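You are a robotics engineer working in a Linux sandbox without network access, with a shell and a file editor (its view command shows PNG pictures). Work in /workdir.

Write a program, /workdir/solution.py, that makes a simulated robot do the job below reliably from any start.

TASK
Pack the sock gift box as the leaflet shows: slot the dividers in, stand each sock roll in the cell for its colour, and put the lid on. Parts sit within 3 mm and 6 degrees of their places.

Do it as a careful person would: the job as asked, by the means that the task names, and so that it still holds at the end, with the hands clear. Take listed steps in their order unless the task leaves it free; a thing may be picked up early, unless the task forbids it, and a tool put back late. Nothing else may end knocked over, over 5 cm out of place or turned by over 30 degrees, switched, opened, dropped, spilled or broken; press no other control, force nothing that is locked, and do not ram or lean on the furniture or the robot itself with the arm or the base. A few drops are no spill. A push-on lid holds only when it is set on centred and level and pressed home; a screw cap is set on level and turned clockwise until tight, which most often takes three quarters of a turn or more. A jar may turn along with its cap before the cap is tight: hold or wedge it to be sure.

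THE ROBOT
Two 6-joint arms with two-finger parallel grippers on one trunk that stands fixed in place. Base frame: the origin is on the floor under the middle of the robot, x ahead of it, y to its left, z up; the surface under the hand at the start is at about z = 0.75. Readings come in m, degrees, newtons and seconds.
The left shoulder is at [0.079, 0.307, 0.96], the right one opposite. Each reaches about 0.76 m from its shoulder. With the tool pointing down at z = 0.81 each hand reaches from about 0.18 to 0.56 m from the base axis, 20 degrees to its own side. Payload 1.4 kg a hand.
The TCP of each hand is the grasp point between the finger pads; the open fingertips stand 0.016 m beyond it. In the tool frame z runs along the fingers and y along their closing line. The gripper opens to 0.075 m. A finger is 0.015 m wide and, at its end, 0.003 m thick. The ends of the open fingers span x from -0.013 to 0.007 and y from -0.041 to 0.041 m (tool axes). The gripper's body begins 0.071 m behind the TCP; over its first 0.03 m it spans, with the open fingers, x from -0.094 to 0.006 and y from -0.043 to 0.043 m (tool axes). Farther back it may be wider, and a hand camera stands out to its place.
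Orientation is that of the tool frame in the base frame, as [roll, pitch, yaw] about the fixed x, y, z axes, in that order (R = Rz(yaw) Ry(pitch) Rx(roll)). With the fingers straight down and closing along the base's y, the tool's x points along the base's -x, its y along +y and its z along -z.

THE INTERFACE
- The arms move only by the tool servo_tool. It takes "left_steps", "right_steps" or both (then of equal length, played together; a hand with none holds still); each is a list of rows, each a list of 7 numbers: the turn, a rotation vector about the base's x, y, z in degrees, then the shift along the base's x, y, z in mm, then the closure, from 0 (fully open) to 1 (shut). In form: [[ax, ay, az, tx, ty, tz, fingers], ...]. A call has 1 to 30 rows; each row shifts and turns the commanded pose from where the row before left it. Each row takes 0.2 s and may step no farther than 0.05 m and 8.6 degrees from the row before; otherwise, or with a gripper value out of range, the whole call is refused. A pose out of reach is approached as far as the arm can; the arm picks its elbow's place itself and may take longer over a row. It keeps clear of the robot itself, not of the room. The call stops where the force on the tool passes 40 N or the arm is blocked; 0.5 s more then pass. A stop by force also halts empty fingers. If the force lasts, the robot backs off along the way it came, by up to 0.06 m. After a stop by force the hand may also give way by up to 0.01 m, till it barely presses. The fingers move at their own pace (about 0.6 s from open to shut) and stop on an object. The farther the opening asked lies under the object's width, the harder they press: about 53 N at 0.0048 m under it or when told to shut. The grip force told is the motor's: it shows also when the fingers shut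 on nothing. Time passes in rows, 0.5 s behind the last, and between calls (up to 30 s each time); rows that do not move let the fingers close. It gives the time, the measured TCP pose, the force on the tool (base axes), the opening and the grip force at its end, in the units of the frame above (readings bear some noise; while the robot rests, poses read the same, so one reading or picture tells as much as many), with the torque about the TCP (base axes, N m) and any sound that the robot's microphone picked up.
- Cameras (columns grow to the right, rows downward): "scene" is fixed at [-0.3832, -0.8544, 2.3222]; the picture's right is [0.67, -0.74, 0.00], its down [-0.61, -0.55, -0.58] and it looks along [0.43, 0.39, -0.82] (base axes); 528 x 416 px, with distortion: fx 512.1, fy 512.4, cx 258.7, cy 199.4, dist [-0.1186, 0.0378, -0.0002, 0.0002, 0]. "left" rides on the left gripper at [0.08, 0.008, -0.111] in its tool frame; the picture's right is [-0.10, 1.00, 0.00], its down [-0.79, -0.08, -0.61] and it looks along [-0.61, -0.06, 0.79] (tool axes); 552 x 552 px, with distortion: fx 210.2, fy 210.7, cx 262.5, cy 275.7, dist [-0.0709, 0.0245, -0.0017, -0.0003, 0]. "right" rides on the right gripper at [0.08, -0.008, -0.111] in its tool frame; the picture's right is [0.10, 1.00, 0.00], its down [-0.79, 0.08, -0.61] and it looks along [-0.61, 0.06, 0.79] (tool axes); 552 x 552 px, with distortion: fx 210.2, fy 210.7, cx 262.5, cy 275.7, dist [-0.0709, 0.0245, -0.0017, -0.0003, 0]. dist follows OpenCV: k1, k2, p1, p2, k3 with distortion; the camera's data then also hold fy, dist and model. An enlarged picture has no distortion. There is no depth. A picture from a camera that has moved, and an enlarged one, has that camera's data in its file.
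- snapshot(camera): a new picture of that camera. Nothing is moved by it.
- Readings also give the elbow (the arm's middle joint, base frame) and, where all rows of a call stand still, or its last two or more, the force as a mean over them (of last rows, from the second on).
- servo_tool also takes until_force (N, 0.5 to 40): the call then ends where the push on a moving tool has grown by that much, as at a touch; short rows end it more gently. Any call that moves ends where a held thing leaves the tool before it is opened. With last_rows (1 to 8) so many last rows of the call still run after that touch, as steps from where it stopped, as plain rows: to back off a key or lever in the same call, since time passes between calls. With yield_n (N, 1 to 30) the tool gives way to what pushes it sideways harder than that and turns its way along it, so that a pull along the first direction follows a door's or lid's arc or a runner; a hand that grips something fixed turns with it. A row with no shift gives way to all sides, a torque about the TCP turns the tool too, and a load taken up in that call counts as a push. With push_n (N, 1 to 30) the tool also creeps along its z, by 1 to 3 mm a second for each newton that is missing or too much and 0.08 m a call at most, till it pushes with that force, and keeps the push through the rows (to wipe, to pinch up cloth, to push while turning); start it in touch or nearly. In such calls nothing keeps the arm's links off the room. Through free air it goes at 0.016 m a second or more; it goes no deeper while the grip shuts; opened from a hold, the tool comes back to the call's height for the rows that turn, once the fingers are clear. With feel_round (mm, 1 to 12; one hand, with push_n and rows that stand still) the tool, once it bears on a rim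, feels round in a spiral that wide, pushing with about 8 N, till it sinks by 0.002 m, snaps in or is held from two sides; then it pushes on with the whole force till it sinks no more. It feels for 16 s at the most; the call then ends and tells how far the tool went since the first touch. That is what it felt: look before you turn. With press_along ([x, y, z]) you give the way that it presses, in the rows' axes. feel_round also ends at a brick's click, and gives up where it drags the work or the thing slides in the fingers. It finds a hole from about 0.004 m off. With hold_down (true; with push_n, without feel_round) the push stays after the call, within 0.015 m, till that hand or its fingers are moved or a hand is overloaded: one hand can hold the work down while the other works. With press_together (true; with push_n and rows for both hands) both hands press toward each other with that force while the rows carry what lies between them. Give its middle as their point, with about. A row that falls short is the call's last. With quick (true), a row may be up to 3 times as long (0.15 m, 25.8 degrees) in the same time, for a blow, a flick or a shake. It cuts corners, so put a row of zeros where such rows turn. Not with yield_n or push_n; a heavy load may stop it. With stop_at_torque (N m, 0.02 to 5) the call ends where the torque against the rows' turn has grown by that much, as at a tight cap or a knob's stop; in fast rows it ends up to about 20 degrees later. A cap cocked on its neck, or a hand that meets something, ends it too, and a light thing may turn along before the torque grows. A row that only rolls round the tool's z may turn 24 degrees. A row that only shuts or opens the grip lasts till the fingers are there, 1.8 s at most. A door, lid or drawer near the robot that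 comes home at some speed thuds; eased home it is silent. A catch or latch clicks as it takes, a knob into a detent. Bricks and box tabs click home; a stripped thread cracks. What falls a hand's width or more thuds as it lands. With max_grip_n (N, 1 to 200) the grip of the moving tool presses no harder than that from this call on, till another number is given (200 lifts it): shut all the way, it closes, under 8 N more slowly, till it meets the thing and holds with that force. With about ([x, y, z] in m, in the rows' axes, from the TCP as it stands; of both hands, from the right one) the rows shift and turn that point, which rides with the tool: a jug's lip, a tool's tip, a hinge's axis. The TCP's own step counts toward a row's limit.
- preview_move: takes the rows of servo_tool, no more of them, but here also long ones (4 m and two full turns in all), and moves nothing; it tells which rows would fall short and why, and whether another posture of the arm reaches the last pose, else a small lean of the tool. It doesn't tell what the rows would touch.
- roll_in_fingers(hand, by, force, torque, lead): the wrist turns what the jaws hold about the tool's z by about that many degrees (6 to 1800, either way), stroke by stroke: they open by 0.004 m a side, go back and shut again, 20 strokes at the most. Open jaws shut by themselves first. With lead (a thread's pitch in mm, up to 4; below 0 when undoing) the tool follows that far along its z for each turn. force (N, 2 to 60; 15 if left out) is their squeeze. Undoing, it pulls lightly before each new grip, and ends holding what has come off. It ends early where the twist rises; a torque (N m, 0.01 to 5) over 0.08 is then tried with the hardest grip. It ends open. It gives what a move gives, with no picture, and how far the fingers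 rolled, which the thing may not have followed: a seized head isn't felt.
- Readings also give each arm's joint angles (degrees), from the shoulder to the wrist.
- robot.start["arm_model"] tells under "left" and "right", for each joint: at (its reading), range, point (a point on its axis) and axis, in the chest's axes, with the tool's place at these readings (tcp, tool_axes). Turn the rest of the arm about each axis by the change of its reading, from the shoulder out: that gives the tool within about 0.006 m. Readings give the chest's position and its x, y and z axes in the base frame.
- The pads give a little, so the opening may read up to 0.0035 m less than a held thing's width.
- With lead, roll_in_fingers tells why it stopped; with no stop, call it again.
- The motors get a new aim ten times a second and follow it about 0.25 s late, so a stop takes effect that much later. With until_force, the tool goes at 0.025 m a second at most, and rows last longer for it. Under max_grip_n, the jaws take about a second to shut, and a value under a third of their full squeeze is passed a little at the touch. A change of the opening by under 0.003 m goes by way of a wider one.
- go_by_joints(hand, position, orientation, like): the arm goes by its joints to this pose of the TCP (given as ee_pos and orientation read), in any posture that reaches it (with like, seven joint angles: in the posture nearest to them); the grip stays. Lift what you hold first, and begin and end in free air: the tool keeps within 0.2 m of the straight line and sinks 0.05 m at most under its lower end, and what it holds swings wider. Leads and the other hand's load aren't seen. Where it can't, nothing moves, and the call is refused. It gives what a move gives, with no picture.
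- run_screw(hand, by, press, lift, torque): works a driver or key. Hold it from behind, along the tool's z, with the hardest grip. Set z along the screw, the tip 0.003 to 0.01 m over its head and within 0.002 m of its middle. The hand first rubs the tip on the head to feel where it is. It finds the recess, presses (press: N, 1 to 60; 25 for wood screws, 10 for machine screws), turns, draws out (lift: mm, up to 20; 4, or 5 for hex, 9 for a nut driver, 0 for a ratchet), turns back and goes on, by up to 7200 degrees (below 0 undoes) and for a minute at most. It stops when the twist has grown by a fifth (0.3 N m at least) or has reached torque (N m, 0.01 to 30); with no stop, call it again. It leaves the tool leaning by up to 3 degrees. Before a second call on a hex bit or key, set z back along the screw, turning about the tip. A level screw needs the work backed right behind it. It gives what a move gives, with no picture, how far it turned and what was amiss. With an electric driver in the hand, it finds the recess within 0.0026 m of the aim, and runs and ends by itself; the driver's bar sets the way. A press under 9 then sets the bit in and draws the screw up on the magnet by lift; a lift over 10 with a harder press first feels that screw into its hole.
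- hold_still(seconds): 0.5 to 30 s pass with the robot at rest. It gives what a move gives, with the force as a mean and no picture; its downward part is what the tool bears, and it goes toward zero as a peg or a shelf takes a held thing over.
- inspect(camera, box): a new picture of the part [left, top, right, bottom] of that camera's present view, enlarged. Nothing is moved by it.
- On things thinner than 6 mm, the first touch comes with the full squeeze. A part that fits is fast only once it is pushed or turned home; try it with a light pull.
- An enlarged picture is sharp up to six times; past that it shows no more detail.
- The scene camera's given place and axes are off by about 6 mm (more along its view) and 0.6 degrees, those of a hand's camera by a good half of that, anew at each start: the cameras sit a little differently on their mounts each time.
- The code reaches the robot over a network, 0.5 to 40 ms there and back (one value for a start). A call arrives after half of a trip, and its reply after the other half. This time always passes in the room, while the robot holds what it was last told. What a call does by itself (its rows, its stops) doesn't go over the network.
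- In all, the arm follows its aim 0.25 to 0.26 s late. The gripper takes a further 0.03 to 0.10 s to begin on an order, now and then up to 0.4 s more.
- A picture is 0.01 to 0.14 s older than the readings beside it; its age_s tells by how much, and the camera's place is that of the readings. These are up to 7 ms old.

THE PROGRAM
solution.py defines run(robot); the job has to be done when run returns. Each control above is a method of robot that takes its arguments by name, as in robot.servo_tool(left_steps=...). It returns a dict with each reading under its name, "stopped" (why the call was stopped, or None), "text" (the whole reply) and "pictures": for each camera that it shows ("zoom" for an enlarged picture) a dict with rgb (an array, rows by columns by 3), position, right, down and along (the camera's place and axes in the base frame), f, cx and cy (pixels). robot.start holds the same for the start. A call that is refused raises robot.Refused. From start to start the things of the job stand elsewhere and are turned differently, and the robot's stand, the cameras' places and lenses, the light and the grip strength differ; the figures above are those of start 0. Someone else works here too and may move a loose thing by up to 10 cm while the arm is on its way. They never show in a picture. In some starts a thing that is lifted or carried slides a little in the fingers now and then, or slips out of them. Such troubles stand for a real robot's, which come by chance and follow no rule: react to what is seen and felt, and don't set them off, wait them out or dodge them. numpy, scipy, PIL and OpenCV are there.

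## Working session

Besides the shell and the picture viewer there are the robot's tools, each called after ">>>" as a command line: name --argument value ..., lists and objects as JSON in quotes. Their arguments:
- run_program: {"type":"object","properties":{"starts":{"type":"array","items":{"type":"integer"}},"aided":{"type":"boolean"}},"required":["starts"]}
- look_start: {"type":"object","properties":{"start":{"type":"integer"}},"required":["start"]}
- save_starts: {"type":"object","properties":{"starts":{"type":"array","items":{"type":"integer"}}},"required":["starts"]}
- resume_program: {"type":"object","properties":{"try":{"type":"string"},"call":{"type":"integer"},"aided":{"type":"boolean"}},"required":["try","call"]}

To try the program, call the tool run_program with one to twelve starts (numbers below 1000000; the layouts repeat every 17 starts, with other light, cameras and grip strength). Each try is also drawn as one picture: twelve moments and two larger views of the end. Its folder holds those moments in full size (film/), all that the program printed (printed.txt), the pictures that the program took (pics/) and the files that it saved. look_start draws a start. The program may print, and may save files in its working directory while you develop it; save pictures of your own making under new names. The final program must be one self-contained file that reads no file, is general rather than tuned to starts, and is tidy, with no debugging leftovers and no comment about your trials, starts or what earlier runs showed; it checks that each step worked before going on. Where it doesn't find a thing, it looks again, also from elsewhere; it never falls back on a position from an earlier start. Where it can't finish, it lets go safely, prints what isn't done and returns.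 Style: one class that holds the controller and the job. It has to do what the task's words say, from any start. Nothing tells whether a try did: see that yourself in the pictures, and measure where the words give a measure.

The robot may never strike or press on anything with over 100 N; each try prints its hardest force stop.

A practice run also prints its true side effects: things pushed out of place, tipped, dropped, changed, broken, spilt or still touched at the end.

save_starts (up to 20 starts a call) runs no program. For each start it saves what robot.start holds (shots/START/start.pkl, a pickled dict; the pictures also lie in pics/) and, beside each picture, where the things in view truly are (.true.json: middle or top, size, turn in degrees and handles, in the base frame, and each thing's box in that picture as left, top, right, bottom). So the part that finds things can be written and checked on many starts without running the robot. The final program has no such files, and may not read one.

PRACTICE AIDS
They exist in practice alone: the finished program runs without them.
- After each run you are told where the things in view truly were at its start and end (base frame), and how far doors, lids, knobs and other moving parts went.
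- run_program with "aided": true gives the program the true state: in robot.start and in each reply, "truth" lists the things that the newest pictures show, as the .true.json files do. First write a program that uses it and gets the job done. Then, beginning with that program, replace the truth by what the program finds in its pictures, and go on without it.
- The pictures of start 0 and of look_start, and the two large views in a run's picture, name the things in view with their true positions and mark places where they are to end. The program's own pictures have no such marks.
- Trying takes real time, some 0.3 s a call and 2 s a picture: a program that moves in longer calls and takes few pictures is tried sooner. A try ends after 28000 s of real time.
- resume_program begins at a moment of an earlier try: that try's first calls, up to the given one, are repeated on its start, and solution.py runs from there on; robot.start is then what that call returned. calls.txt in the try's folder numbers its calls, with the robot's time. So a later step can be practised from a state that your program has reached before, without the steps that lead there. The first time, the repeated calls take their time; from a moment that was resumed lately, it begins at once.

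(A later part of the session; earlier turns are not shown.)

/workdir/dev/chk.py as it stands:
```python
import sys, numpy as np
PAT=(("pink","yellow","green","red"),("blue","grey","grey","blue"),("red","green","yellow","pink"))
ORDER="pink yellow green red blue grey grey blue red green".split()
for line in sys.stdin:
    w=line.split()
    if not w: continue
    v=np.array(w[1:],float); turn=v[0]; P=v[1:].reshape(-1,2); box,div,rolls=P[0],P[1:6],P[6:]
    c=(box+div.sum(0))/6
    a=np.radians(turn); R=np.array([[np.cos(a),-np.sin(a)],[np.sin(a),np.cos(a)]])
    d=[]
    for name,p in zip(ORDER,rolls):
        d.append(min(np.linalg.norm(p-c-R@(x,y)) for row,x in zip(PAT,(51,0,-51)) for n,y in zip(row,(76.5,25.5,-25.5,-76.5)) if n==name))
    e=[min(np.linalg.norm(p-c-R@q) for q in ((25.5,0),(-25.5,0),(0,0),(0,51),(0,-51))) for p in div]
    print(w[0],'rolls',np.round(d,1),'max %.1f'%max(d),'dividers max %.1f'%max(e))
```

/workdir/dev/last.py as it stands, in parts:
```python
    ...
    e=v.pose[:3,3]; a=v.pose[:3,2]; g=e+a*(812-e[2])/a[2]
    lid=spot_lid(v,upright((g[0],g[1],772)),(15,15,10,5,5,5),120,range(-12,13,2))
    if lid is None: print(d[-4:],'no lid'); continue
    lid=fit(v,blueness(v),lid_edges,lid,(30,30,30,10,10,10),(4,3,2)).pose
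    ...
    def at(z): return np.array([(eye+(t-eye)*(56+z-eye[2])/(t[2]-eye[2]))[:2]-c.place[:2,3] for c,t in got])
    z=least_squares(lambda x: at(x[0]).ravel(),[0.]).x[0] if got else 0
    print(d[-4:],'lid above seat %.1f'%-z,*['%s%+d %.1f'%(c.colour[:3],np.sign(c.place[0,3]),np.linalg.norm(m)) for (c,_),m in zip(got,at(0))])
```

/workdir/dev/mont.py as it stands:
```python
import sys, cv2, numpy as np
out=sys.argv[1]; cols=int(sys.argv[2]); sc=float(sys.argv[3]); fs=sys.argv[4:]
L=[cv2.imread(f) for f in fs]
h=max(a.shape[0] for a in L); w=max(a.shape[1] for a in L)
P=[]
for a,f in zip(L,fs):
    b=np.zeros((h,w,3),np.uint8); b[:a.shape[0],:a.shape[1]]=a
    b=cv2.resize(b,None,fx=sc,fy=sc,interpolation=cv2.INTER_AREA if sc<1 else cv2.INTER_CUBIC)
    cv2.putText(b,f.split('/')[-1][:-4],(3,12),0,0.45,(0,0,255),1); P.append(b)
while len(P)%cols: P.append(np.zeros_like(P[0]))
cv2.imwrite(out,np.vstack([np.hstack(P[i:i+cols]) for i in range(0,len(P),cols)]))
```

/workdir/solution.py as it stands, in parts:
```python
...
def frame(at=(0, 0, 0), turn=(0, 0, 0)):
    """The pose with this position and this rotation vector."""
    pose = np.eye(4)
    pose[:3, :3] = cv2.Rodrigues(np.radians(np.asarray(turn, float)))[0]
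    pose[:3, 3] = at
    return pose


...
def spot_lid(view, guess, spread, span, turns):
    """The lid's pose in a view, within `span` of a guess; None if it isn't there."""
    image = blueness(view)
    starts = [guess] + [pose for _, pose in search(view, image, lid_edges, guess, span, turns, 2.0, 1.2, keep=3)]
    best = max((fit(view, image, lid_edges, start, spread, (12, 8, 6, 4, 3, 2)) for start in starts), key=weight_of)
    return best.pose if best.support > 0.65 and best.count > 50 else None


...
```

>>> run_program --starts '[2013,2014,2015,2016,2017,3001,4002,5003,60004,70005,800006,900007]'

```text
start 2013: the program ran to its end; ended at 788 s after 811 calls; force stops 0; side effects: none; picture: runs/026_start2013/film.png
truly, at the start (base frame, m): gift box middle [0.34, 0.0, 0.771], turned -90.0 degrees; long divider middle [0.39, -0.315, 0.772], turned -90.0 degrees; long divider middle [0.43, -0.315, 0.772], turned -90.0 degrees; short divider middle [0.27, -0.315, 0.772], turned -90.0 degrees; short divider middle [0.31, -0.315, 0.772], turned -90.0 degrees; short divider middle [0.35, -0.315, 0.772], turned -90.0 degrees; pink sock roll middle [0.61, 0.164, 0.776], turned -169.0 degrees; yellow sock roll middle [0.219, 0.347, 0.778], turned 61.0 degrees; green sock roll middle [0.361, 0.369, 0.78], turned -4.0 degrees; red sock roll middle [0.387, 0.526, 0.776], turned -139.0 degrees; blue sock roll middle [0.532, 0.154, 0.776], turned 167.0 degrees; grey sock roll middle [0.421, 0.213, 0.78], turned 95.0 degrees; grey sock roll middle [0.279, 0.213, 0.78], turned 132.0 degrees; blue sock roll middle [0.421, 0.417, 0.78], turned 169.0 degrees; red sock roll middle [0.304, 0.349, 0.78], turned 176.0 degrees; green sock roll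 middle [0.35, 0.281, 0.78], turned -117.0 degrees
truly, at the end (base frame, m): gift box middle [0.342, 0.002, 0.771], turned -90.0 degrees; long divider middle [0.367, 0.002, 0.772], turned 90.0 degrees; long divider middle [0.316, 0.002, 0.772], turned 90.0 degrees; short divider middle [0.342, 0.002, 0.772], turned 0.0 degrees; short divider middle [0.342, 0.053, 0.772], turned 0.0 degrees; short divider middle [0.342, -0.049, 0.772], turned 0.0 degrees; pink sock roll middle [0.393, 0.078, 0.78], turned 161.0 degrees; yellow sock roll middle [0.291, -0.024, 0.78], turned 72.0 degrees; green sock roll middle [0.29, 0.028, 0.78], turned -67.0 degrees; red sock roll middle [0.291, 0.079, 0.78], turned 141.0 degrees; blue sock roll middle [0.342, -0.074, 0.78], turned 141.0 degrees; grey sock roll middle [0.343, -0.023, 0.78], turned 60.0 degrees; grey sock roll middle [0.342, 0.028, 0.78], turned 131.0 degrees; blue sock roll middle [0.342, 0.079, 0.78], turned 112.0 degrees; red sock roll middle [0.393, -0.075, 0.78], turned 116.0 degrees; green sock roll middle [0.392, -0.023, 0.78], turned -158.0 degrees
The gift box is packed and closed.

start 2014: the program ran to its end; ended at 847 s after 842 calls; force stops 0; side effects: none; picture: runs/026_start2014/film.png
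truly, at the start (base frame, m): gift box middle [0.44, -0.15, 0.771], turned -90.0 degrees; long divider middle [0.49, -0.465, 0.772], turned -90.0 degrees; long divider middle [0.53, -0.465, 0.772], turned -90.0 degrees; short divider middle [0.37, -0.465, 0.772], turned -90.0 degrees; short divider middle [0.41, -0.465, 0.772], turned -90.0 degrees; short divider middle [0.45, -0.465, 0.772], turned -90.0 degrees; pink sock roll middle [0.45, 0.063, 0.78], turned -90.0 degrees; yellow sock roll middle [0.379, 0.131, 0.78], turned -53.0 degrees; green sock roll middle [0.521, 0.199, 0.78], turned -16.0 degrees; red sock roll middle [0.379, 0.267, 0.78], turned 21.0 degrees; blue sock roll middle [0.519, 0.356, 0.776], turned 92.0 degrees; grey sock roll middle [0.701, 0.01, 0.776], turned 2.0 degrees; grey sock roll middle [0.379, 0.063, 0.78], turned 132.0 degrees; blue sock roll middle [0.521, 0.267, 0.78], turned 169.0 degrees; red sock roll middle [0.449, 0.177, 0.78], turned -104.0 degrees; green sock roll middle [0.448, 0.4, 0.776], turned 178.0 degrees
truly, at the end (base frame, m): gift box middle [0.443, -0.146, 0.771], turned -90.0 degrees; long divider middle [0.468, -0.146, 0.772], turned 90.0 degrees; long divider middle [0.417, -0.146, 0.772], turned 90.0 degrees; short divider middle [0.443, -0.146, 0.772], turned 0.0 degrees; short divider middle [0.442, -0.095, 0.772], turned 0.0 degrees; short divider middle [0.443, -0.198, 0.772], turned 0.0 degrees; pink sock roll middle [0.391, -0.223, 0.78], turned -121.0 degrees; yellow sock roll middle [0.391, -0.172, 0.78], turned -70.0 degrees; green sock roll middle [0.494, -0.172, 0.78], turned -51.0 degrees; red sock roll middle [0.391, -0.07, 0.78], turned -21.0 degrees; blue sock roll middle [0.441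, -0.069, 0.78], turned 40.0 degrees; grey sock roll middle [0.442, -0.121, 0.78], turned -23.0 degrees; grey sock roll middle [0.443, -0.172, 0.78], turned 123.0 degrees; blue sock roll middle [0.443, -0.223, 0.78], turned 119.0 degrees; red sock roll middle [0.495, -0.223, 0.78], turned -144.0 degrees; green sock roll middle [0.392, -0.121, 0.78], turned 112.0 degrees
The gift box is packed and closed.

start 2015: the program ran to its end; ended at 795 s after 807 calls; force stops 0; side effects: none; picture: runs/026_start2015/film.png
truly, at the start (base frame, m): gift box middle [0.44, -0.15, 0.771], turned -90.0 degrees; long divider middle [0.49, -0.465, 0.772], turned -90.0 degrees; long divider middle [0.53, -0.465, 0.772], turned -90.0 degrees; short divider middle [0.37, -0.465, 0.772], turned -90.0 degrees; short divider middle [0.41, -0.465, 0.772], turned -90.0 degrees; short divider middle [0.45, -0.465, 0.772], turned -90.0 degrees; pink sock roll middle [0.45, 0.063, 0.78], turned -90.0 degrees; yellow sock roll middle [0.321, 0.339, 0.776], turned 134.0 degrees; green sock roll middle [0.521, 0.199, 0.78], turned -16.0 degrees; red sock roll middle [0.379, 0.267, 0.78], turned 21.0 degrees; blue sock roll middle [0.45, 0.199, 0.78], turned 58.0 degrees; grey sock roll middle [0.521, 0.063, 0.78], turned 95.0 degrees; grey sock roll middle [0.379, 0.063, 0.78], turned 132.0 degrees; blue sock roll middle [0.498, 0.364, 0.776], turned 30.0 degrees; red sock roll middle [0.379, 0.199, 0.78], turned -154.0 degrees; green sock roll middle [0.642, 0.026, 0.776], turned 62.0 degrees
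truly, at the end (base frame, m): gift box middle [0.44, -0.151, 0.771], turned -90.0 degrees; long divider middle [0.465, -0.151, 0.772], turned 90.0 degrees; long divider middle [0.415, -0.151, 0.772], turned 90.0 degrees; short divider middle [0.44, -0.151, 0.772], turned 0.0 degrees; short divider middle [0.44, -0.1, 0.772], turned 0.0 degrees; short divider middle [0.44, -0.202, 0.772], turned 0.0 degrees; pink sock roll middle [0.389, -0.227, 0.78], turned -122.0 degrees; yellow sock roll middle [0.389, -0.177, 0.78], turned 82.0 degrees; green sock roll middle [0.491, -0.177, 0.78], turned -60.0 degrees; red sock roll middle [0.389, -0.074, 0.78], turned -21.0 degrees; blue sock roll middle [0.44, -0.228, 0.78], turned 19.0 degrees; grey sock roll middle [0.439, -0.125, 0.78], turned 74.0 degrees; grey sock roll middle [0.44, -0.177, 0.78], turned 122.0 degrees; blue sock roll middle [0.44, -0.073, 0.78], turned -21.0 degrees; red sock roll middle [0.491, -0.227, 0.78], turned 157.0 degrees; green sock roll middle [0.389, -0.125, 0.78], turned 36.0 degrees
The gift box is packed and closed.

start 2016: the program ran to its end; ended at 768 s after 760 calls; force stops 0; side effects: none; picture: runs/026_start2016/film.png
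truly, at the start (base frame, m): gift box middle [0.39, -0.05, 0.771], turned -90.0 degrees; long divider middle [0.44, -0.365, 0.772], turned -90.0 degrees; long divider middle [0.48, -0.365, 0.772], turned -90.0 degrees; short divider middle [0.32, -0.365, 0.772], turned -90.0 degrees; short divider middle [0.36, -0.365, 0.772], turned -90.0 degrees; short divider middle [0.4, -0.365, 0.772], turned -90.0 degrees; pink sock roll middle [0.645, 0.131, 0.776], turned 75.0 degrees; yellow sock roll middle [0.319, 0.269, 0.78], turned 110.0 degrees; green sock roll middle [0.471, 0.299, 0.78], turned -16.0 degrees; red sock roll middle [0.329, 0.367, 0.78], turned 21.0 degrees; blue sock roll middle [0.385, 0.302, 0.78], turned 76.0 degrees; grey sock roll middle [0.471, 0.163, 0.78], turned 95.0 degrees; grey sock roll middle [0.329, 0.163, 0.78], turned 132.0 degrees; blue sock roll middle [0.471, 0.367, 0.78], turned 169.0 degrees; red sock roll middle [0.31, 0.435, 0.776], turned 163.0 degrees; green sock roll middle [0.4, 0.231, 0.78], turned -117.0 degrees
truly, at the end (base frame, m): gift box middle [0.388, -0.048, 0.771], turned -90.0 degrees; long divider middle [0.414, -0.048, 0.772], turned 90.0 degrees; long divider middle [0.363, -0.048, 0.772], turned 90.0 degrees; short divider middle [0.388, -0.048, 0.772], turned 0.0 degrees; short divider middle [0.388, 0.003, 0.772], turned 0.0 degrees; short divider middle [0.388, -0.099, 0.772], turned 0.0 degrees; pink sock roll middle [0.439, 0.03, 0.78], turned 47.0 degrees; yellow sock roll middle [0.439, -0.023, 0.78], turned 87.0 degrees; green sock roll middle [0.439, -0.073, 0.78], turned -60.0 degrees; red sock roll middle [0.438, -0.123, 0.78], turned -54.0 degrees; blue sock roll middle [0.388, -0.124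, 0.78], turned 33.0 degrees; grey sock roll middle [0.389, -0.073, 0.78], turned 66.0 degrees; grey sock roll middle [0.388, -0.022, 0.78], turned 115.0 degrees; blue sock roll middle [0.389, 0.028, 0.78], turned 118.0 degrees; red sock roll middle [0.336, 0.03, 0.78], turned 78.0 degrees; green sock roll middle [0.337, -0.022, 0.78], turned -155.0 degrees
The gift box is packed and closed.

start 2017: the program ran to its end; ended at 834 s after 832 calls; force stops 0; side effects: none; picture: runs/026_start2017/film.png
truly, at the start (base frame, m): gift box middle [0.49, -0.1, 0.771], turned -90.0 degrees; long divider middle [0.54, -0.415, 0.772], turned -90.0 degrees; long divider middle [0.58, -0.415, 0.772], turned -90.0 degrees; short divider middle [0.42, -0.415, 0.772], turned -90.0 degrees; short divider middle [0.46, -0.415, 0.772], turned -90.0 degrees; short divider middle [0.5, -0.415, 0.772], turned -90.0 degrees; pink sock roll middle [0.5, 0.113, 0.78], turned -90.0 degrees; yellow sock roll middle [0.429, 0.181, 0.78], turned -53.0 degrees; green sock roll middle [0.571, 0.249, 0.78], turned -16.0 degrees; red sock roll middle [0.429, 0.317, 0.78], turned 21.0 degrees; blue sock roll middle [0.522, 0.447, 0.776], turned -151.0 degrees; grey sock roll middle [0.702, 0.101, 0.776], turned 122.0 degrees; grey sock roll middle [0.429, 0.113, 0.78], turned 132.0 degrees; blue sock roll middle [0.527, 0.324, 0.78], turned 133.0 degrees; red sock roll middle [0.429, 0.249, 0.78], turned -154.0 degrees; green sock roll middle [0.5, 0.181, 0.78], turned -117.0 degrees
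truly, at the end (base frame, m): gift box middle [0.489, -0.098, 0.771], turned -90.0 degrees; long divider middle [0.463, -0.098, 0.772], turned 90.0 degrees; long divider middle [0.514, -0.098, 0.772], turned 90.0 degrees; short divider middle [0.489, -0.097, 0.772], turned 0.0 degrees; short divider middle [0.488, -0.047, 0.772], turned 180.0 degrees; short divider middle [0.489, -0.149, 0.772], turned 0.0 degrees; pink sock roll middle [0.539, -0.021, 0.78], turned -111.0 degrees; yellow sock roll middle [0.438, -0.124, 0.78], turned -83.0 degrees; green sock roll middle [0.54, -0.123, 0.78], turned -52.0 degrees; red sock roll middle [0.438, -0.021, 0.78], turned -21.0 degrees; blue sock roll middle [0.489, -0.021, 0.78], turned 145.0 degrees; grey sock roll middle [0.487, -0.071, 0.78], turned 99.0 degrees; grey sock roll middle [0.488, -0.125, 0.78], turned 127.0 degrees; blue sock roll middle [0.487, -0.175, 0.78], turned 82.0 degrees; red sock roll middle [0.54, -0.174, 0.78], turned 163.0 degrees; green sock roll middle [0.437, -0.073, 0.78], turned -145.0 degrees
The gift box is packed and closed.

start 3001: the program ran to its end; ended at 798 s after 781 calls; force stops 0; side effects: none; picture: runs/026_start3001/film.png
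truly, at the start (base frame, m): gift box middle [0.44, -0.15, 0.771], turned -90.0 degrees; long divider middle [0.49, -0.465, 0.772], turned -90.0 degrees; long divider middle [0.53, -0.465, 0.772], turned -90.0 degrees; short divider middle [0.37, -0.465, 0.772], turned -90.0 degrees; short divider middle [0.41, -0.465, 0.772], turned -90.0 degrees; short divider middle [0.45, -0.465, 0.772], turned -90.0 degrees; pink sock roll middle [0.45, 0.063, 0.78], turned -90.0 degrees; yellow sock roll middle [0.321, 0.339, 0.776], turned 134.0 degrees; green sock roll middle [0.521, 0.199, 0.78], turned -16.0 degrees; red sock roll middle [0.379, 0.267, 0.78], turned 21.0 degrees; blue sock roll middle [0.45, 0.199, 0.78], turned 58.0 degrees; grey sock roll middle [0.521, 0.063, 0.78], turned 95.0 degrees; grey sock roll middle [0.379, 0.063, 0.78], turned 132.0 degrees; blue sock roll middle [0.498, 0.364, 0.776], turned 30.0 degrees; red sock roll middle [0.379, 0.199, 0.78], turned -154.0 degrees; green sock roll middle [0.642, 0.026, 0.776], turned 62.0 degrees
truly, at the end (base frame, m): gift box middle [0.441, -0.15, 0.771], turned -90.0 degrees; long divider middle [0.467, -0.15, 0.772], turned 90.0 degrees; long divider middle [0.416, -0.15, 0.772], turned 90.0 degrees; short divider middle [0.441, -0.15, 0.772], turned 0.0 degrees; short divider middle [0.442, -0.099, 0.772], turned 0.0 degrees; short divider middle [0.441, -0.201, 0.772], turned -1.0 degrees; pink sock roll middle [0.39, -0.226, 0.78], turned -122.0 degrees; yellow sock roll middle [0.389, -0.175, 0.78], turned 82.0 degrees; green sock roll middle [0.492, -0.175, 0.78], turned -60.0 degrees; red sock roll middle [0.39, -0.072, 0.78], turned -20.0 degrees; blue sock roll middle [0.44, -0.227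, 0.78], turned 17.0 degrees; grey sock roll middle [0.441, -0.124, 0.78], turned 74.0 degrees; grey sock roll middle [0.441, -0.176, 0.78], turned 122.0 degrees; blue sock roll middle [0.442, -0.072, 0.78], turned -21.0 degrees; red sock roll middle [0.492, -0.227, 0.78], turned 157.0 degrees; green sock roll middle [0.39, -0.124, 0.78], turned 36.0 degrees
The gift box is packed and closed.

start 4002: the program ran to its end; ended at 814 s after 804 calls; force stops 0; side effects: none; picture: runs/026_start4002/film.png
truly, at the start (base frame, m): gift box middle [0.34, 0.0, 0.771], turned -90.0 degrees; long divider middle [0.39, -0.315, 0.772], turned -90.0 degrees; long divider middle [0.43, -0.315, 0.772], turned -90.0 degrees; short divider middle [0.27, -0.315, 0.772], turned -90.0 degrees; short divider middle [0.31, -0.315, 0.772], turned -90.0 degrees; short divider middle [0.35, -0.315, 0.772], turned -90.0 degrees; pink sock roll middle [0.61, 0.164, 0.776], turned -169.0 degrees; yellow sock roll middle [0.219, 0.347, 0.778], turned 61.0 degrees; green sock roll middle [0.361, 0.369, 0.78], turned -4.0 degrees; red sock roll middle [0.387, 0.526, 0.776], turned -139.0 degrees; blue sock roll middle [0.532, 0.154, 0.776], turned 167.0 degrees; grey sock roll middle [0.421, 0.213, 0.78], turned 95.0 degrees; grey sock roll middle [0.279, 0.213, 0.78], turned 132.0 degrees; blue sock roll middle [0.421, 0.417, 0.78], turned 169.0 degrees; red sock roll middle [0.304, 0.349, 0.78], turned 176.0 degrees; green sock roll middle [0.35, 0.281, 0.78], turned -117.0 degrees
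truly, at the end (base frame, m): gift box middle [0.341, 0.004, 0.771], turned -90.0 degrees; long divider middle [0.316, 0.004, 0.772], turned 90.0 degrees; long divider middle [0.367, 0.003, 0.772], turned 90.0 degrees; short divider middle [0.341, 0.004, 0.772], turned 0.0 degrees; short divider middle [0.342, 0.055, 0.772], turned 0.0 degrees; short divider middle [0.341, -0.047, 0.772], turned 0.0 degrees; pink sock roll middle [0.393, 0.08, 0.78], turned 161.0 degrees; yellow sock roll middle [0.29, -0.022, 0.78], turned 72.0 degrees; green sock roll middle [0.29, 0.03, 0.78], turned -66.0 degrees; red sock roll middle [0.291, 0.081, 0.78], turned 142.0 degrees; blue sock roll middle [0.341, -0.073, 0.78], turned 141.0 degrees; grey sock roll middle [0.341, -0.022, 0.78], turned 60.0 degrees; grey sock roll middle [0.342, 0.029, 0.78], turned 146.0 degrees; blue sock roll middle [0.342, 0.081, 0.78], turned 103.0 degrees; red sock roll middle [0.392, -0.073, 0.78], turned 115.0 degrees; green sock roll middle [0.392, -0.023, 0.78], turned -157.0 degrees
The gift box is packed and closed.

start 5003: the program ran to its end; ended at 844 s after 840 calls; force stops 0; side effects: none; picture: runs/026_start5003/film.png
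truly, at the start (base frame, m): gift box middle [0.39, 0.0, 0.771], turned -90.0 degrees; long divider middle [0.44, -0.315, 0.772], turned -90.0 degrees; long divider middle [0.48, -0.315, 0.772], turned -90.0 degrees; short divider middle [0.32, -0.315, 0.772], turned -90.0 degrees; short divider middle [0.36, -0.315, 0.772], turned -90.0 degrees; short divider middle [0.4, -0.315, 0.772], turned -90.0 degrees; pink sock roll middle [0.578, 0.19, 0.776], turned -35.0 degrees; yellow sock roll middle [0.271, 0.289, 0.776], turned -25.0 degrees; green sock roll middle [0.41, 0.536, 0.776], turned -90.0 degrees; red sock roll middle [0.29, 0.486, 0.776], turned -90.0 degrees; blue sock roll middle [0.4, 0.349, 0.78], turned 58.0 degrees; grey sock roll middle [0.471, 0.213, 0.78], turned 95.0 degrees; grey sock roll middle [0.319, 0.15, 0.776], turned 83.0 degrees; blue sock roll middle [0.471, 0.417, 0.78], turned 169.0 degrees; red sock roll middle [0.485, 0.49, 0.776], turned -71.0 degrees; green sock roll middle [0.327, 0.387, 0.78], turned 10.0 degrees
truly, at the end (base frame, m): gift box middle [0.39, 0.002, 0.771], turned -90.0 degrees; long divider middle [0.364, 0.002, 0.772], turned 90.0 degrees; long divider middle [0.415, 0.002, 0.772], turned 90.0 degrees; short divider middle [0.39, -0.048, 0.772], turned 0.0 degrees; short divider middle [0.39, 0.053, 0.772], turned -180.0 degrees; short divider middle [0.39, 0.003, 0.772], turned 0.0 degrees; pink sock roll middle [0.441, 0.08, 0.78], turned -75.0 degrees; yellow sock roll middle [0.338, -0.024, 0.78], turned -21.0 degrees; green sock roll middle [0.338, 0.027, 0.78], turned -169.0 degrees; red sock roll middle [0.338, 0.079, 0.78], turned 172.0 degrees; blue sock roll middle [0.39, -0.075, 0.78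], turned 11.0 degrees; grey sock roll middle [0.39, -0.022, 0.78], turned 62.0 degrees; grey sock roll middle [0.39, 0.028, 0.78], turned 68.0 degrees; blue sock roll middle [0.389, 0.08, 0.78], turned 109.0 degrees; red sock roll middle [0.441, -0.075, 0.78], turned -141.0 degrees; green sock roll middle [0.44, -0.023, 0.78], turned -61.0 degrees
The gift box is packed and closed.

start 60004: the program ran to its end; ended at 882 s after 876 calls; force stops 0; side effects: none; picture: runs/026_start60004/film.png
truly, at the start (base frame, m): gift box middle [0.49, -0.1, 0.771], turned -90.0 degrees; long divider middle [0.54, -0.415, 0.772], turned -90.0 degrees; long divider middle [0.58, -0.415, 0.772], turned -90.0 degrees; short divider middle [0.42, -0.415, 0.772], turned -90.0 degrees; short divider middle [0.46, -0.415, 0.772], turned -90.0 degrees; short divider middle [0.5, -0.415, 0.772], turned -90.0 degrees; pink sock roll middle [0.5, 0.113, 0.78], turned -90.0 degrees; yellow sock roll middle [0.429, 0.181, 0.78], turned -53.0 degrees; green sock roll middle [0.571, 0.249, 0.78], turned -16.0 degrees; red sock roll middle [0.429, 0.317, 0.78], turned 21.0 degrees; blue sock roll middle [0.522, 0.447, 0.776], turned -151.0 degrees; grey sock roll middle [0.702, 0.101, 0.776], turned 122.0 degrees; grey sock roll middle [0.429, 0.113, 0.78], turned 132.0 degrees; blue sock roll middle [0.527, 0.324, 0.78], turned 133.0 degrees; red sock roll middle [0.429, 0.249, 0.78], turned -154.0 degrees; green sock roll middle [0.5, 0.181, 0.78], turned -117.0 degrees
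truly, at the end (base frame, m): gift box middle [0.487, -0.099, 0.771], turned -90.0 degrees; long divider middle [0.461, -0.099, 0.772], turned 90.0 degrees; long divider middle [0.512, -0.099, 0.772], turned 90.0 degrees; short divider middle [0.487, -0.099, 0.772], turned 0.0 degrees; short divider middle [0.487, -0.048, 0.772], turned 180.0 degrees; short divider middle [0.486, -0.151, 0.772], turned 0.0 degrees; pink sock roll middle [0.538, -0.023, 0.78], turned -110.0 degrees; yellow sock roll middle [0.435, -0.125, 0.78], turned -85.0 degrees; green sock roll middle [0.537, -0.124, 0.78], turned -51.0 degrees; red sock roll middle [0.435, -0.022, 0.78], turned -21.0 degrees; blue sock roll middle [0.486, -0.022, 0.78], turned 145.0 degrees; grey sock roll middle [0.487, -0.074, 0.78], turned 98.0 degrees; grey sock roll middle [0.487, -0.127, 0.78], turned 127.0 degrees; blue sock roll middle [0.486, -0.177, 0.78], turned 83.0 degrees; red sock roll middle [0.537, -0.177, 0.78], turned 163.0 degrees; green sock roll middle [0.435, -0.073, 0.78], turned -146.0 degrees
The gift box is packed and closed.

start 70005: the program ran to its end; ended at 778 s after 770 calls; force stops 0; side effects: none; picture: runs/026_start70005/film.png
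truly, at the start (base frame, m): gift box middle [0.34, -0.05, 0.771], turned -90.0 degrees; long divider middle [0.39, -0.365, 0.772], turned -90.0 degrees; long divider middle [0.43, -0.365, 0.772], turned -90.0 degrees; short divider middle [0.27, -0.365, 0.772], turned -90.0 degrees; short divider middle [0.31, -0.365, 0.772], turned -90.0 degrees; short divider middle [0.35, -0.365, 0.772], turned -90.0 degrees; pink sock roll middle [0.35, 0.163, 0.78], turned -90.0 degrees; yellow sock roll middle [0.267, 0.267, 0.781], turned -82.0 degrees; green sock roll middle [0.421, 0.299, 0.78], turned -16.0 degrees; red sock roll middle [0.327, 0.467, 0.776], turned -39.0 degrees; blue sock roll middle [0.418, 0.432, 0.776], turned -164.0 degrees; grey sock roll middle [0.546, 0.103, 0.776], turned 35.0 degrees; grey sock roll middle [0.279, 0.163, 0.78], turned 132.0 degrees; blue sock roll middle [0.421, 0.367, 0.78], turned 169.0 degrees; red sock roll middle [0.242, 0.438, 0.776], turned 30.0 degrees; green sock roll middle [0.35, 0.231, 0.78], turned -117.0 degrees
truly, at the end (base frame, m): gift box middle [0.34, -0.045, 0.771], turned -90.0 degrees; long divider middle [0.366, -0.045, 0.772], turned 90.0 degrees; long divider middle [0.315, -0.046, 0.772], turned 90.0 degrees; short divider middle [0.341, -0.045, 0.772], turned 0.0 degrees; short divider middle [0.34, 0.005, 0.772], turned 0.0 degrees; short divider middle [0.341, -0.096, 0.772], turned 0.0 degrees; pink sock roll middle [0.391, 0.032, 0.78], turned -115.0 degrees; yellow sock roll middle [0.288, -0.071, 0.78], turned -84.0 degrees; green sock roll middle [0.392, -0.071, 0.78], turned -63.0 degrees; red sock roll middle [0.392, -0.122, 0.78], turned -121.0 degrees; blue sock roll middle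 [0.339, 0.032, 0.78], turned 133.0 degrees; grey sock roll middle [0.34, -0.071, 0.78], turned 15.0 degrees; grey sock roll middle [0.341, -0.019, 0.78], turned 111.0 degrees; blue sock roll middle [0.341, -0.122, 0.78], turned 114.0 degrees; red sock roll middle [0.288, 0.032, 0.78], turned -89.0 degrees; green sock roll middle [0.288, -0.02, 0.78], turned -147.0 degrees
The gift box is packed and closed.

start 800006: the program ran to its end; ended at 825 s after 824 calls; force stops 0; side effects: none; picture: runs/026_start800006/film.png
truly, at the start (base frame, m): gift box middle [0.49, -0.05, 0.771], turned -90.0 degrees; long divider middle [0.54, -0.365, 0.772], turned -90.0 degrees; long divider middle [0.58, -0.365, 0.772], turned -90.0 degrees; short divider middle [0.42, -0.365, 0.772], turned -90.0 degrees; short divider middle [0.46, -0.365, 0.772], turned -90.0 degrees; short divider middle [0.5, -0.365, 0.772], turned -90.0 degrees; pink sock roll middle [0.521, 0.165, 0.78], turned -78.0 degrees; yellow sock roll middle [0.438, 0.217, 0.78], turned -41.0 degrees; green sock roll middle [0.567, 0.291, 0.78], turned 19.0 degrees; red sock roll middle [0.424, 0.436, 0.776], turned -72.0 degrees; blue sock roll middle [0.493, 0.298, 0.78], turned 70.0 degrees; grey sock roll middle [0.591, 0.18, 0.78], turned 107.0 degrees; grey sock roll middle [0.376, 0.121, 0.776], turned 105.0 degrees; blue sock roll middle [0.548, 0.379, 0.78], turned -179.0 degrees; red sock roll middle [0.417, 0.318, 0.78], turned 173.0 degrees; green sock roll middle [0.473, 0.375, 0.781], turned 94.0 degrees
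truly, at the end (base frame, m): gift box middle [0.489, -0.047, 0.771], turned -90.0 degrees; long divider middle [0.463, -0.047, 0.772], turned 90.0 degrees; long divider middle [0.514, -0.047, 0.772], turned 90.0 degrees; short divider middle [0.489, -0.047, 0.772], turned -180.0 degrees; short divider middle [0.489, 0.004, 0.772], turned 0.0 degrees; short divider middle [0.489, -0.098, 0.772], turned 0.0 degrees; pink sock roll middle [0.438, -0.124, 0.78], turned -100.0 degrees; yellow sock roll middle [0.539, -0.021, 0.78], turned -73.0 degrees; green sock roll middle [0.54, -0.072, 0.78], turned -28.0 degrees; red sock roll middle [0.437, 0.03, 0.78], turned -138.0 degrees; blue sock roll middle [0.489, -0.123, 0.78], turned 26.0 degrees; grey sock roll middle [0.49, -0.074, 0.78], turned 79.0 degrees; grey sock roll middle [0.489, -0.021, 0.78], turned 95.0 degrees; blue sock roll middle [0.489, 0.03, 0.78], turned 130.0 degrees; red sock roll middle [0.54, -0.123, 0.78], turned 138.0 degrees; green sock roll middle [0.438, -0.022, 0.78], turned 43.0 degrees
The gift box is packed and closed.

start 900007: the program ran to its end; ended at 779 s after 819 calls; force stops 0; side effects: none; picture: runs/026_start900007/film.png
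truly, at the start (base frame, m): gift box middle [0.39, -0.05, 0.771], turned -90.0 degrees; long divider middle [0.44, -0.365, 0.772], turned -90.0 degrees; long divider middle [0.48, -0.365, 0.772], turned -90.0 degrees; short divider middle [0.32, -0.365, 0.772], turned -90.0 degrees; short divider middle [0.36, -0.365, 0.772], turned -90.0 degrees; short divider middle [0.4, -0.365, 0.772], turned -90.0 degrees; pink sock roll middle [0.645, 0.131, 0.776], turned 75.0 degrees; yellow sock roll middle [0.319, 0.269, 0.78], turned 110.0 degrees; green sock roll middle [0.471, 0.299, 0.78], turned -16.0 degrees; red sock roll middle [0.329, 0.367, 0.78], turned 21.0 degrees; blue sock roll middle [0.385, 0.302, 0.78], turned 76.0 degrees; grey sock roll middle [0.471, 0.163, 0.78], turned 95.0 degrees; grey sock roll middle [0.329, 0.163, 0.78], turned 132.0 degrees; blue sock roll middle [0.471, 0.367, 0.78], turned 169.0 degrees; red sock roll middle [0.31, 0.435, 0.776], turned 163.0 degrees; green sock roll middle [0.4, 0.231, 0.78], turned -117.0 degrees
truly, at the end (base frame, m): gift box middle [0.39, -0.05, 0.771], turned -91.0 degrees; long divider middle [0.416, -0.051, 0.772], turned 90.0 degrees; long divider middle [0.365, -0.05, 0.772], turned 90.0 degrees; short divider middle [0.39, -0.05, 0.772], turned 0.0 degrees; short divider middle [0.391, 0.0, 0.772], turned 0.0 degrees; short divider middle [0.39, -0.101, 0.772], turned -1.0 degrees; pink sock roll middle [0.442, 0.025, 0.78], turned 46.0 degrees; yellow sock roll middle [0.441, -0.025, 0.78], turned 87.0 degrees; green sock roll middle [0.44, -0.076, 0.78], turned -61.0 degrees; red sock roll middle [0.441, -0.127, 0.78], turned -54.0 degrees; blue sock roll middle [0.39, -0.127, 0.78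], turned 32.0 degrees; grey sock roll middle [0.39, -0.077, 0.78], turned 65.0 degrees; grey sock roll middle [0.39, -0.024, 0.78], turned 114.0 degrees; blue sock roll middle [0.391, 0.027, 0.78], turned 119.0 degrees; red sock roll middle [0.339, 0.027, 0.78], turned 65.0 degrees; green sock roll middle [0.339, -0.024, 0.78], turned -155.0 degrees
The gift box is packed and closed.
```

```bash
cd /workdir/dev && python3 chk.py <<'EOF'
2013 0 342 2 367 2 316 2 342 2 342 53 342 -49 393 78 291 -24 290 28 291 79 342 -74 343 -23 342 28 342 79 393 -75 392 -23
2014 0 443 -146 468 -146 417 -146 443 -146 442 -95 443 -198 391 -223 391 -172 494 -172 391 -70 441 -69 442 -121 443 -172 443 -223 495 -223 392 -121
2015 0 440 -151 465 -151 415 -151 440 -151 440 -100 440 -202 389 -227 389 -177 491 -177 389 -74 440 -228 439 -125 440 -177 440 -73 491 -227 389 -125
2016 0 388 -48 414 -48 363 -48 388 -48 388 3 388 -99 439 30 439 -23 439 -73 438 -123 388 -124 389 -73 388 -22 389 28 336 30 337 -22
2017 0 489 -98 463 -98 514 -98 489 -97 488 -47 489 -149 539 -21 438 -124 540 -123 438 -21 489 -21 487 -71 488 -125 487 -175 540 -174 437 -73
3001 0 441 -150 467 -150 416 -150 441 -150 442 -99 441 -201 390 -226 389 -175 492 -175 390 -72 440 -227 441 -124 441 -176 442 -72 492 -227 390 -124
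4002 0 341 4 316 4 367 3 341 4 342 55 341 -47 393 80 290 -22 290 30 291 81 341 -73 341 -22 342 29 342 81 392 -73 392 -23
5003 0 390 2 364 2 415 2 390 -48 390 53 390 3 441 80 338 -24 338 27 338 79 390 -75 390 -22 390 28 389 80 441 -75 440 -23
60004 0 487 -99 461 -99 512 -99 487 -99 487 -48 486 -151 538 -23 435 -125 537 -124 435 -22 486 -22 487 -74 487 -127 486 -177 537 -177 435 -73
70005 0 340 -45 366 -45 315 -46 341 -45 340 5 341 -96 391 32 288 -71 392 -71 392 -122 339 32 340 -71 341 -19 341 -122 288 32 288 -20
800006 0 489 -47 463 -47 514 -47 489 -47 489 4 489 -98 438 -124 539 -21 540 -72 437 30 489 -123 490 -74 489 -21 489 30 540 -123 438 -22
900007 -0.5 390 -50 416 -51 365 -50 390 -50 391 0 390 -101 442 25 441 -25 440 -76 441 -127 390 -127 390 -77 390 -24 391 27 339 27 339 -24
EOF
python3 - <<'EOF'
s=open('last.py').read()
a=s.index("    lid=spot_lid("); b=s.index("    if lid is None")
s=s[:a]+'''    lid=None
    for rx,ry,dz in sorted(product((0,-4,4,-8,8),(0,-4,4,-8,8),(0,12,-12)),key=lambda t:abs(t[0])+abs(t[1])+abs(t[2])/3):
        lid=spot_lid(v,frame((g[0],g[1],772+dz),(rx,ry,0)),(15,15,10,5,5,5),160,range(-12,13,3))
        if lid is not None: break
'''+s[b:]
open('last.py','w').write(s)
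EOF
(python3 last.py 025 > /tmp/l25 & python3 last.py 026 > /tmp/l26; wait); cat /tmp/l25 /tmp/l26
cd /workdir; python3 dev/mont.py dev/a.png 4 0.5 $(for d in runs/026_*; do ls $d/pics/*_zoom.png | sort -V | tail -1; done); grep -il "thud\|slip" runs/02[56]_*/calls.txt; cmp solution.py runs/026_start2013/solution.py && echo same
```

```text
2013 rolls [0.5 0.5 1.  0.5 0.5 1.3 0.5 0.5 0.5 1. ] max 1.3 dividers max 0.3
2014 rolls [0.7 0.7 0.5 0.7 1.8 0.7 0.5 0.5 1.4 0.5] max 1.8 dividers max 0.9
2015 rolls [0.5 0.5 0.5 0.5 0.5 1.1 0.5 1.5 0.5 0.5] max 1.5 dividers max 0.5
2016 rolls [1.5 0.5 0.5 1.9 0.5 1.  0.5 1.  1.9 0.5] max 1.9 dividers max 0.3
2017 rolls [0.7 0.7 0.5 0.5 0.5 2.1 1.8 1.8 0.5 0.9] max 2.1 dividers max 0.9
3001 rolls [0.6 1.4 0.6 1.5 1.4 0.6 0.6 1.6 0.6 0.6] max 1.6 dividers max 0.7
4002 rolls [0.7 0.5 0.7 0.9 0.5 0.5 0.7 0.9 0.5 1.4] max 1.4 dividers max 0.8
5003 rolls [1.2 1.2 1.2 0.8 0.8 1.2 0.2 1.4 0.8 0.8] max 1.4 dividers max 0.7
60004 rolls [0.5 0.7 0.9 0.9 0.9 0.5 2.4 1.5 1.5 0.9] max 2.4 dividers max 1.1
70005 rolls [1.  1.5 0.5 0.5 1.7 0.5 1.  0.5 1.7 1.5] max 1.7 dividers max 0.8
800006 rolls [0.5 1.  0.5 1.  0.5 1.9 0.5 0.5 0.5 0.5] max 1.9 dividers max 0.3
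900007 rolls [0.7 0.6 1.1 0.4 0.4 1.2 1.  0.8 1.1 0.7] max 1.2 dividers max 0.7
2001 lid above seat 1.2 pin+1 1.8 yel+1 1.9 blu+0 1.6 gre+0 1.6 blu+0 1.2 red-1 2.5 gre-1 1.0 yel-1 1.4 pin-1 1.3
2002 lid above seat 1.2 pin+1 2.4 yel+1 0.8 blu+0 1.8 gre+0 1.5 blu+0 1.0 red-1 1.4 gre-1 2.5 yel-1 1.6 pin-1 1.0
2003 lid above seat 0.5 pin+1 1.3 yel+1 1.3 blu+0 1.2 gre+0 1.2 blu+0 1.0 red-1 2.0 gre-1 1.1 yel-1 1.9 pin-1 0.1
2004 lid above seat 1.5 pin+1 0.8 yel+1 1.2 blu+0 1.6 gre+0 1.9 blu+0 2.0 red-1 2.3 gre-1 2.0 yel-1 1.6 pin-1 2.4
2005 lid above seat 0.5 pin+1 1.0 yel+1 0.7 blu+0 1.3 gre+0 0.7 blu+0 1.5 red-1 0.6 gre-1 0.3 yel-1 1.2 pin-1 0.7
2006 lid above seat 1.5 pin+1 1.9 yel+1 2.2 blu+0 2.0 gre+0 1.6 blu+0 2.0 red-1 1.0 gre-1 2.1 yel-1 2.1 pin-1 2.0
2007 lid above seat 0.1 pin+1 0.3 yel+1 0.4 blu+0 0.4 gre+0 1.6 blu+0 1.0 red-1 0.7 gre-1 0.6 yel-1 0.1 pin-1 0.8
2008 lid above seat 0.8 pin+1 1.5 yel+1 1.5 gre+1 0.5 blu+0 2.5 gre+0 1.0 red-1 1.7 gre-1 1.2 yel-1 0.8 pin-1 1.6
2009 lid above seat 1.3 pin+1 2.4 yel+1 2.3 blu+0 1.5 gre+0 2.0 red-1 2.1 gre-1 1.8 yel-1 2.3 pin-1 1.5
2010 lid above seat 1.2 pin+1 1.3 yel+1 1.1 blu+0 1.7 gre+0 2.0 blu+0 2.2 red-1 1.1 gre-1 1.5 yel-1 2.0 pin-1 1.2
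2011 lid above seat 1.6 pin+1 2.1 yel+1 3.1 blu+0 1.7 gre+0 1.8 blu+0 1.7 red-1 1.2 gre-1 2.0 yel-1 2.4 pin-1 1.5
2012 lid above seat 0.3 pin+1 1.4 yel+1 1.0 blu+0 0.7 gre+0 1.0 blu+0 1.1 red-1 0.6 gre-1 0.2 yel-1 0.6 pin-1 0.7
2013 lid above seat 1.7 yel+1 2.5 gre+1 2.6 red+1 2.3 blu+0 2.0 gre+0 1.3 blu+0 1.6 red-1 1.1 gre-1 2.1 yel-1 1.9 pin-1 1.7
2014 lid above seat 1.2 pin+1 1.6 yel+1 1.2 blu+0 2.2 gre+0 0.9 blu+0 1.8 red-1 1.2 gre-1 1.4 yel-1 1.9 pin-1 1.6
2015 lid above seat 0.6 pin+1 0.6 yel+1 0.9 blu+0 1.6 gre+0 1.9 blu+0 0.9 red-1 0.7 gre-1 0.9 yel-1 0.8 pin-1 0.9
2016 lid above seat 0.3 pin+1 0.9 yel+1 1.0 blu+0 1.3 gre+0 0.4 blu+0 0.9 red-1 1.1 gre-1 0.5 yel-1 0.4 pin-1 1.0
2017 lid above seat 2.0 pin+1 2.6 yel+1 2.4 blu+0 2.0 gre+0 3.2 blu+0 3.0 red-1 1.9 gre-1 1.8 yel-1 1.8 pin-1 2.8
3001 lid above seat 1.0 pin+1 0.6 yel+1 0.3 blu+0 2.1 gre+0 1.1 blu+0 1.9 red-1 1.9 gre-1 1.3 yel-1 1.3 pin-1 1.6
4002 lid above seat -0.1 gre+1 1.2 red+1 1.0 blu+0 1.1 gre+0 0.8 blu+0 1.0 red-1 0.4 gre-1 1.4 yel-1 0.5 pin-1 1.2
5003 lid above seat 0.2 pin+1 1.1 yel+1 0.9 blu+0 1.6 gre+0 1.0 blu+0 0.9 red-1 1.6 gre-1 2.0 yel-1 1.7 pin-1 1.7
0004 lid above seat 0.6 pin+1 0.7 yel+1 1.2 blu+0 1.8 gre+0 1.0 red-1 1.9 gre-1 0.9 yel-1 0.6 pin-1 0.3
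0005 lid above seat -0.1 pin+1 0.7 yel+1 0.5 blu+0 0.5 gre+0 1.1 blu+0 0.8 red-1 0.6 gre-1 0.3 yel-1 0.2 pin-1 1.6
0006 lid above seat 0.7 pin+1 2.1 yel+1 1.7 blu+0 0.9 gre+0 1.0 blu+0 0.8 red-1 1.4 gre-1 0.8 yel-1 1.8 pin-1 0.6
0007 lid above seat 0.8 pin+1 1.6 yel+1 1.9 gre+1 2.2 blu+0 1.0 gre+0 1.4 blu+0 0.7 red-1 1.1 gre-1 1.5 yel-1 1.3 pin-1 1.2
same
```

View /workdir/dev/a.png

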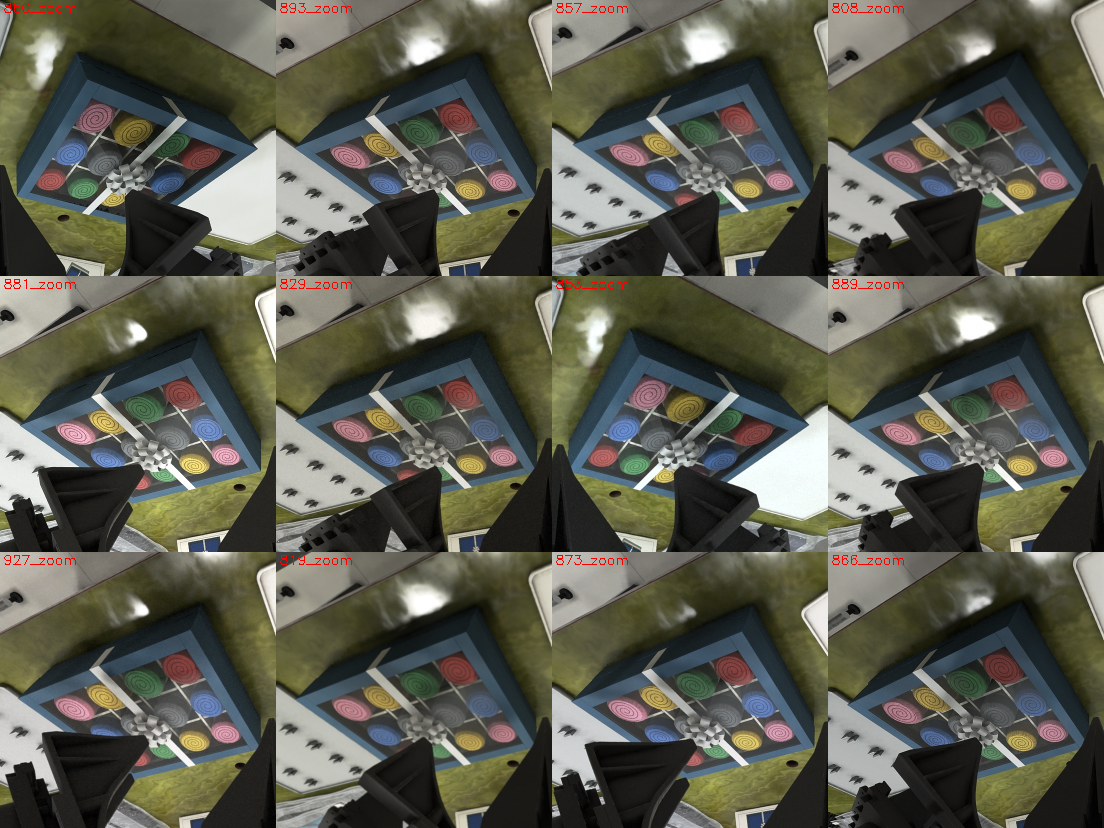

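```bash
cd /workdir/dev && python3 - <<'EOF'
s=open('last.py').read()
a=s.index("    print(d[-4:],'lid above")
s=s[:a]+'''    M=at(0); common=np.median(M,axis=0)
    print(d.split('start')[-1],'common',common.round(1),*['%s%+d %.1f'%(c.colour[:3],np.sign(c.place[0,3]),np.linalg.norm(m)) for (c,_),m in zip(got,M-common) if c.colour in('pink','yellow')])
'''
open('last2.py','w').write(s)
EOF
(python3 last2.py 025 > /tmp/l25 & python3 last2.py 026 > /tmp/l26; wait); cat /tmp/l25 /tmp/l26
ns=$(ls ../runs/025_start2011/pics/*_zoom.png | sort -V | tail -34 | head -22 | sed 's/.*\///; s/_zoom.png//'); grep -n "def rundir" -A3 tools.py; python3 raw.py 025_start2011 390 4 $ns 2>&1 | grep -v "no box" | tail -6
```

```text
2001 common [-1.3  0.8] pin+1 0.7 yel+1 0.4 yel-1 0.1 pin-1 0.9
2002 common [-0.8  0.9] pin+1 1.2 yel+1 0.8 yel-1 0.9 pin-1 0.5
2003 common [-1.1 -0.1] pin+1 0.6 yel+1 0.8 yel-1 0.8 pin-1 1.0
2004 common [-1.4  1.3] pin+1 1.2 yel+1 1.1 yel-1 0.4 pin-1 0.6
2005 common [0.1 0.7] pin+1 0.5 yel+1 0.3 yel-1 0.8 pin-1 0.4
2006 common [-0.6  2. ] pin+1 0.5 yel+1 0.2 yel-1 0.0 pin-1 0.9
2007 common [-0.3  0. ] pin+1 0.2 yel+1 0.2 yel-1 0.3 pin-1 0.6
2008 common [-1.3  0.2] pin+1 0.5 yel+1 0.7 yel-1 0.5 pin-1 0.3
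2009 common [-2.   0.1] pin+1 0.3 yel+1 0.3 yel-1 0.8 pin-1 0.6
2010 common [-1.3  0.5] pin+1 0.5 yel+1 0.4 yel-1 0.6 pin-1 0.2
2011 common [-1.5  1.1] pin+1 0.9 yel+1 1.3 yel-1 0.6 pin-1 0.8
2012 common [-0.6 -0.1] pin+1 0.7 yel+1 0.7 yel-1 0.0 pin-1 0.1
2013 common [-1.4 -1.2] yel+1 0.6 yel-1 0.1 pin-1 0.1
2014 common [-0.5  1.4] pin+1 0.6 yel+1 0.4 yel-1 0.4 pin-1 0.4
2015 common [-0.8  0.4] pin+1 0.3 yel+1 1.3 yel-1 0.5 pin-1 0.4
2016 common [-0.1  0.5] pin+1 0.5 yel+1 1.4 yel-1 0.1 pin-1 0.5
2017 common [-1.7  1.2] pin+1 0.8 yel+1 0.6 yel-1 0.3 pin-1 1.2
3001 common [-0.4  1. ] pin+1 0.6 yel+1 1.0 yel-1 0.4 pin-1 0.6
4002 common [-0.5  0.7] yel-1 0.4 pin-1 0.3
5003 common [-1.1 -0.4] pin+1 0.3 yel+1 0.6 yel-1 0.5 pin-1 0.9
60004 common [-0.8  0.1] pin+1 0.3 yel+1 0.5 yel-1 0.5 pin-1 1.1
70005 common [0.3 0.3] pin+1 0.7 yel+1 0.7 yel-1 0.4 pin-1 1.1
800006 common [-0.9  0.4] pin+1 1.2 yel+1 1.2 yel-1 0.8 pin-1 0.5
900007 common [-1.1  0.4] pin+1 1.5 yel+1 1.0 yel-1 0.6 pin-1 0.6
4:def rundir(r): return glob.glob(f'/workdir/runs/{r}')[0] if glob.glob(f'/workdir/runs/{r}') else glob.glob(f'/workdir/runs/{r}*')[0]
5-def view(r,n):
6-    D=rundir(r); d=pickle.load(open(f'{D}/v{n:04d}.pkl','rb'))
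7-    ids=sorted(int(os.path.basename(f)[1:5]) for f in glob.glob(D+'/v*.pkl')); zs=sorted(glob.glob(D+'/pics/*_zoom.png'),key=lambda f:int(os.path.basename(f).split('_')[0])); zs=[z for z in zs if '/000_' not in z]
795 0.9 pin(2.9,-4.2) yel- gre- red- blu(1.6,-4.7) gre- gre- blu- red- gre- yel- pin(-0.2,19.5)
799 0.7 pin(-6.2,-3.2) yel- gre- red- blu(-5.5,-3.8) gre(-1.7,-13.1) gre- blu- red- gre- yel- pin-
801 0.72 pin(-18.4,2.0) yel- gre- red- blu- gre- gre- blu- red(-13.5,0.1) gre- yel- pin-
804 0.91 pin(3.7,-4.6) yel- gre- red(14.8,23.0) blu(2.4,-5.3) gre(5.9,-17.1) gre- blu(9.9,18.7) red(-1.2,-6.5) gre(-0.4,-19.1) yel- pin(0.8,14.2)
808 0.93 pin(-2.1,-0.2) yel(-1.9,1.5) gre(-0.5,0.8) red(-0.5,0.2) blu(-1.9,-0.2) gre(-1.7,0.2) gre(-1.1,0.8) blu(-1.5,-0.8) red(-1.5,-0.7) gre(-2.2,0.1) yel(-2.3,0.6) pin(-1.3,-0.1)
823 0.98 pin(-0.8,-0.3) yel(-0.8,1.3) gre(0.3,0.9) red(0.0,0.7) blu(-0.2,-0.1) gre(-0.2,0.2) gre(0.3,0.8) blu(-0.3,-0.5) red(0.2,-0.2) gre(-0.5,0.2) yel(-0.6,0.6) pin(0.3,-0.0)
```

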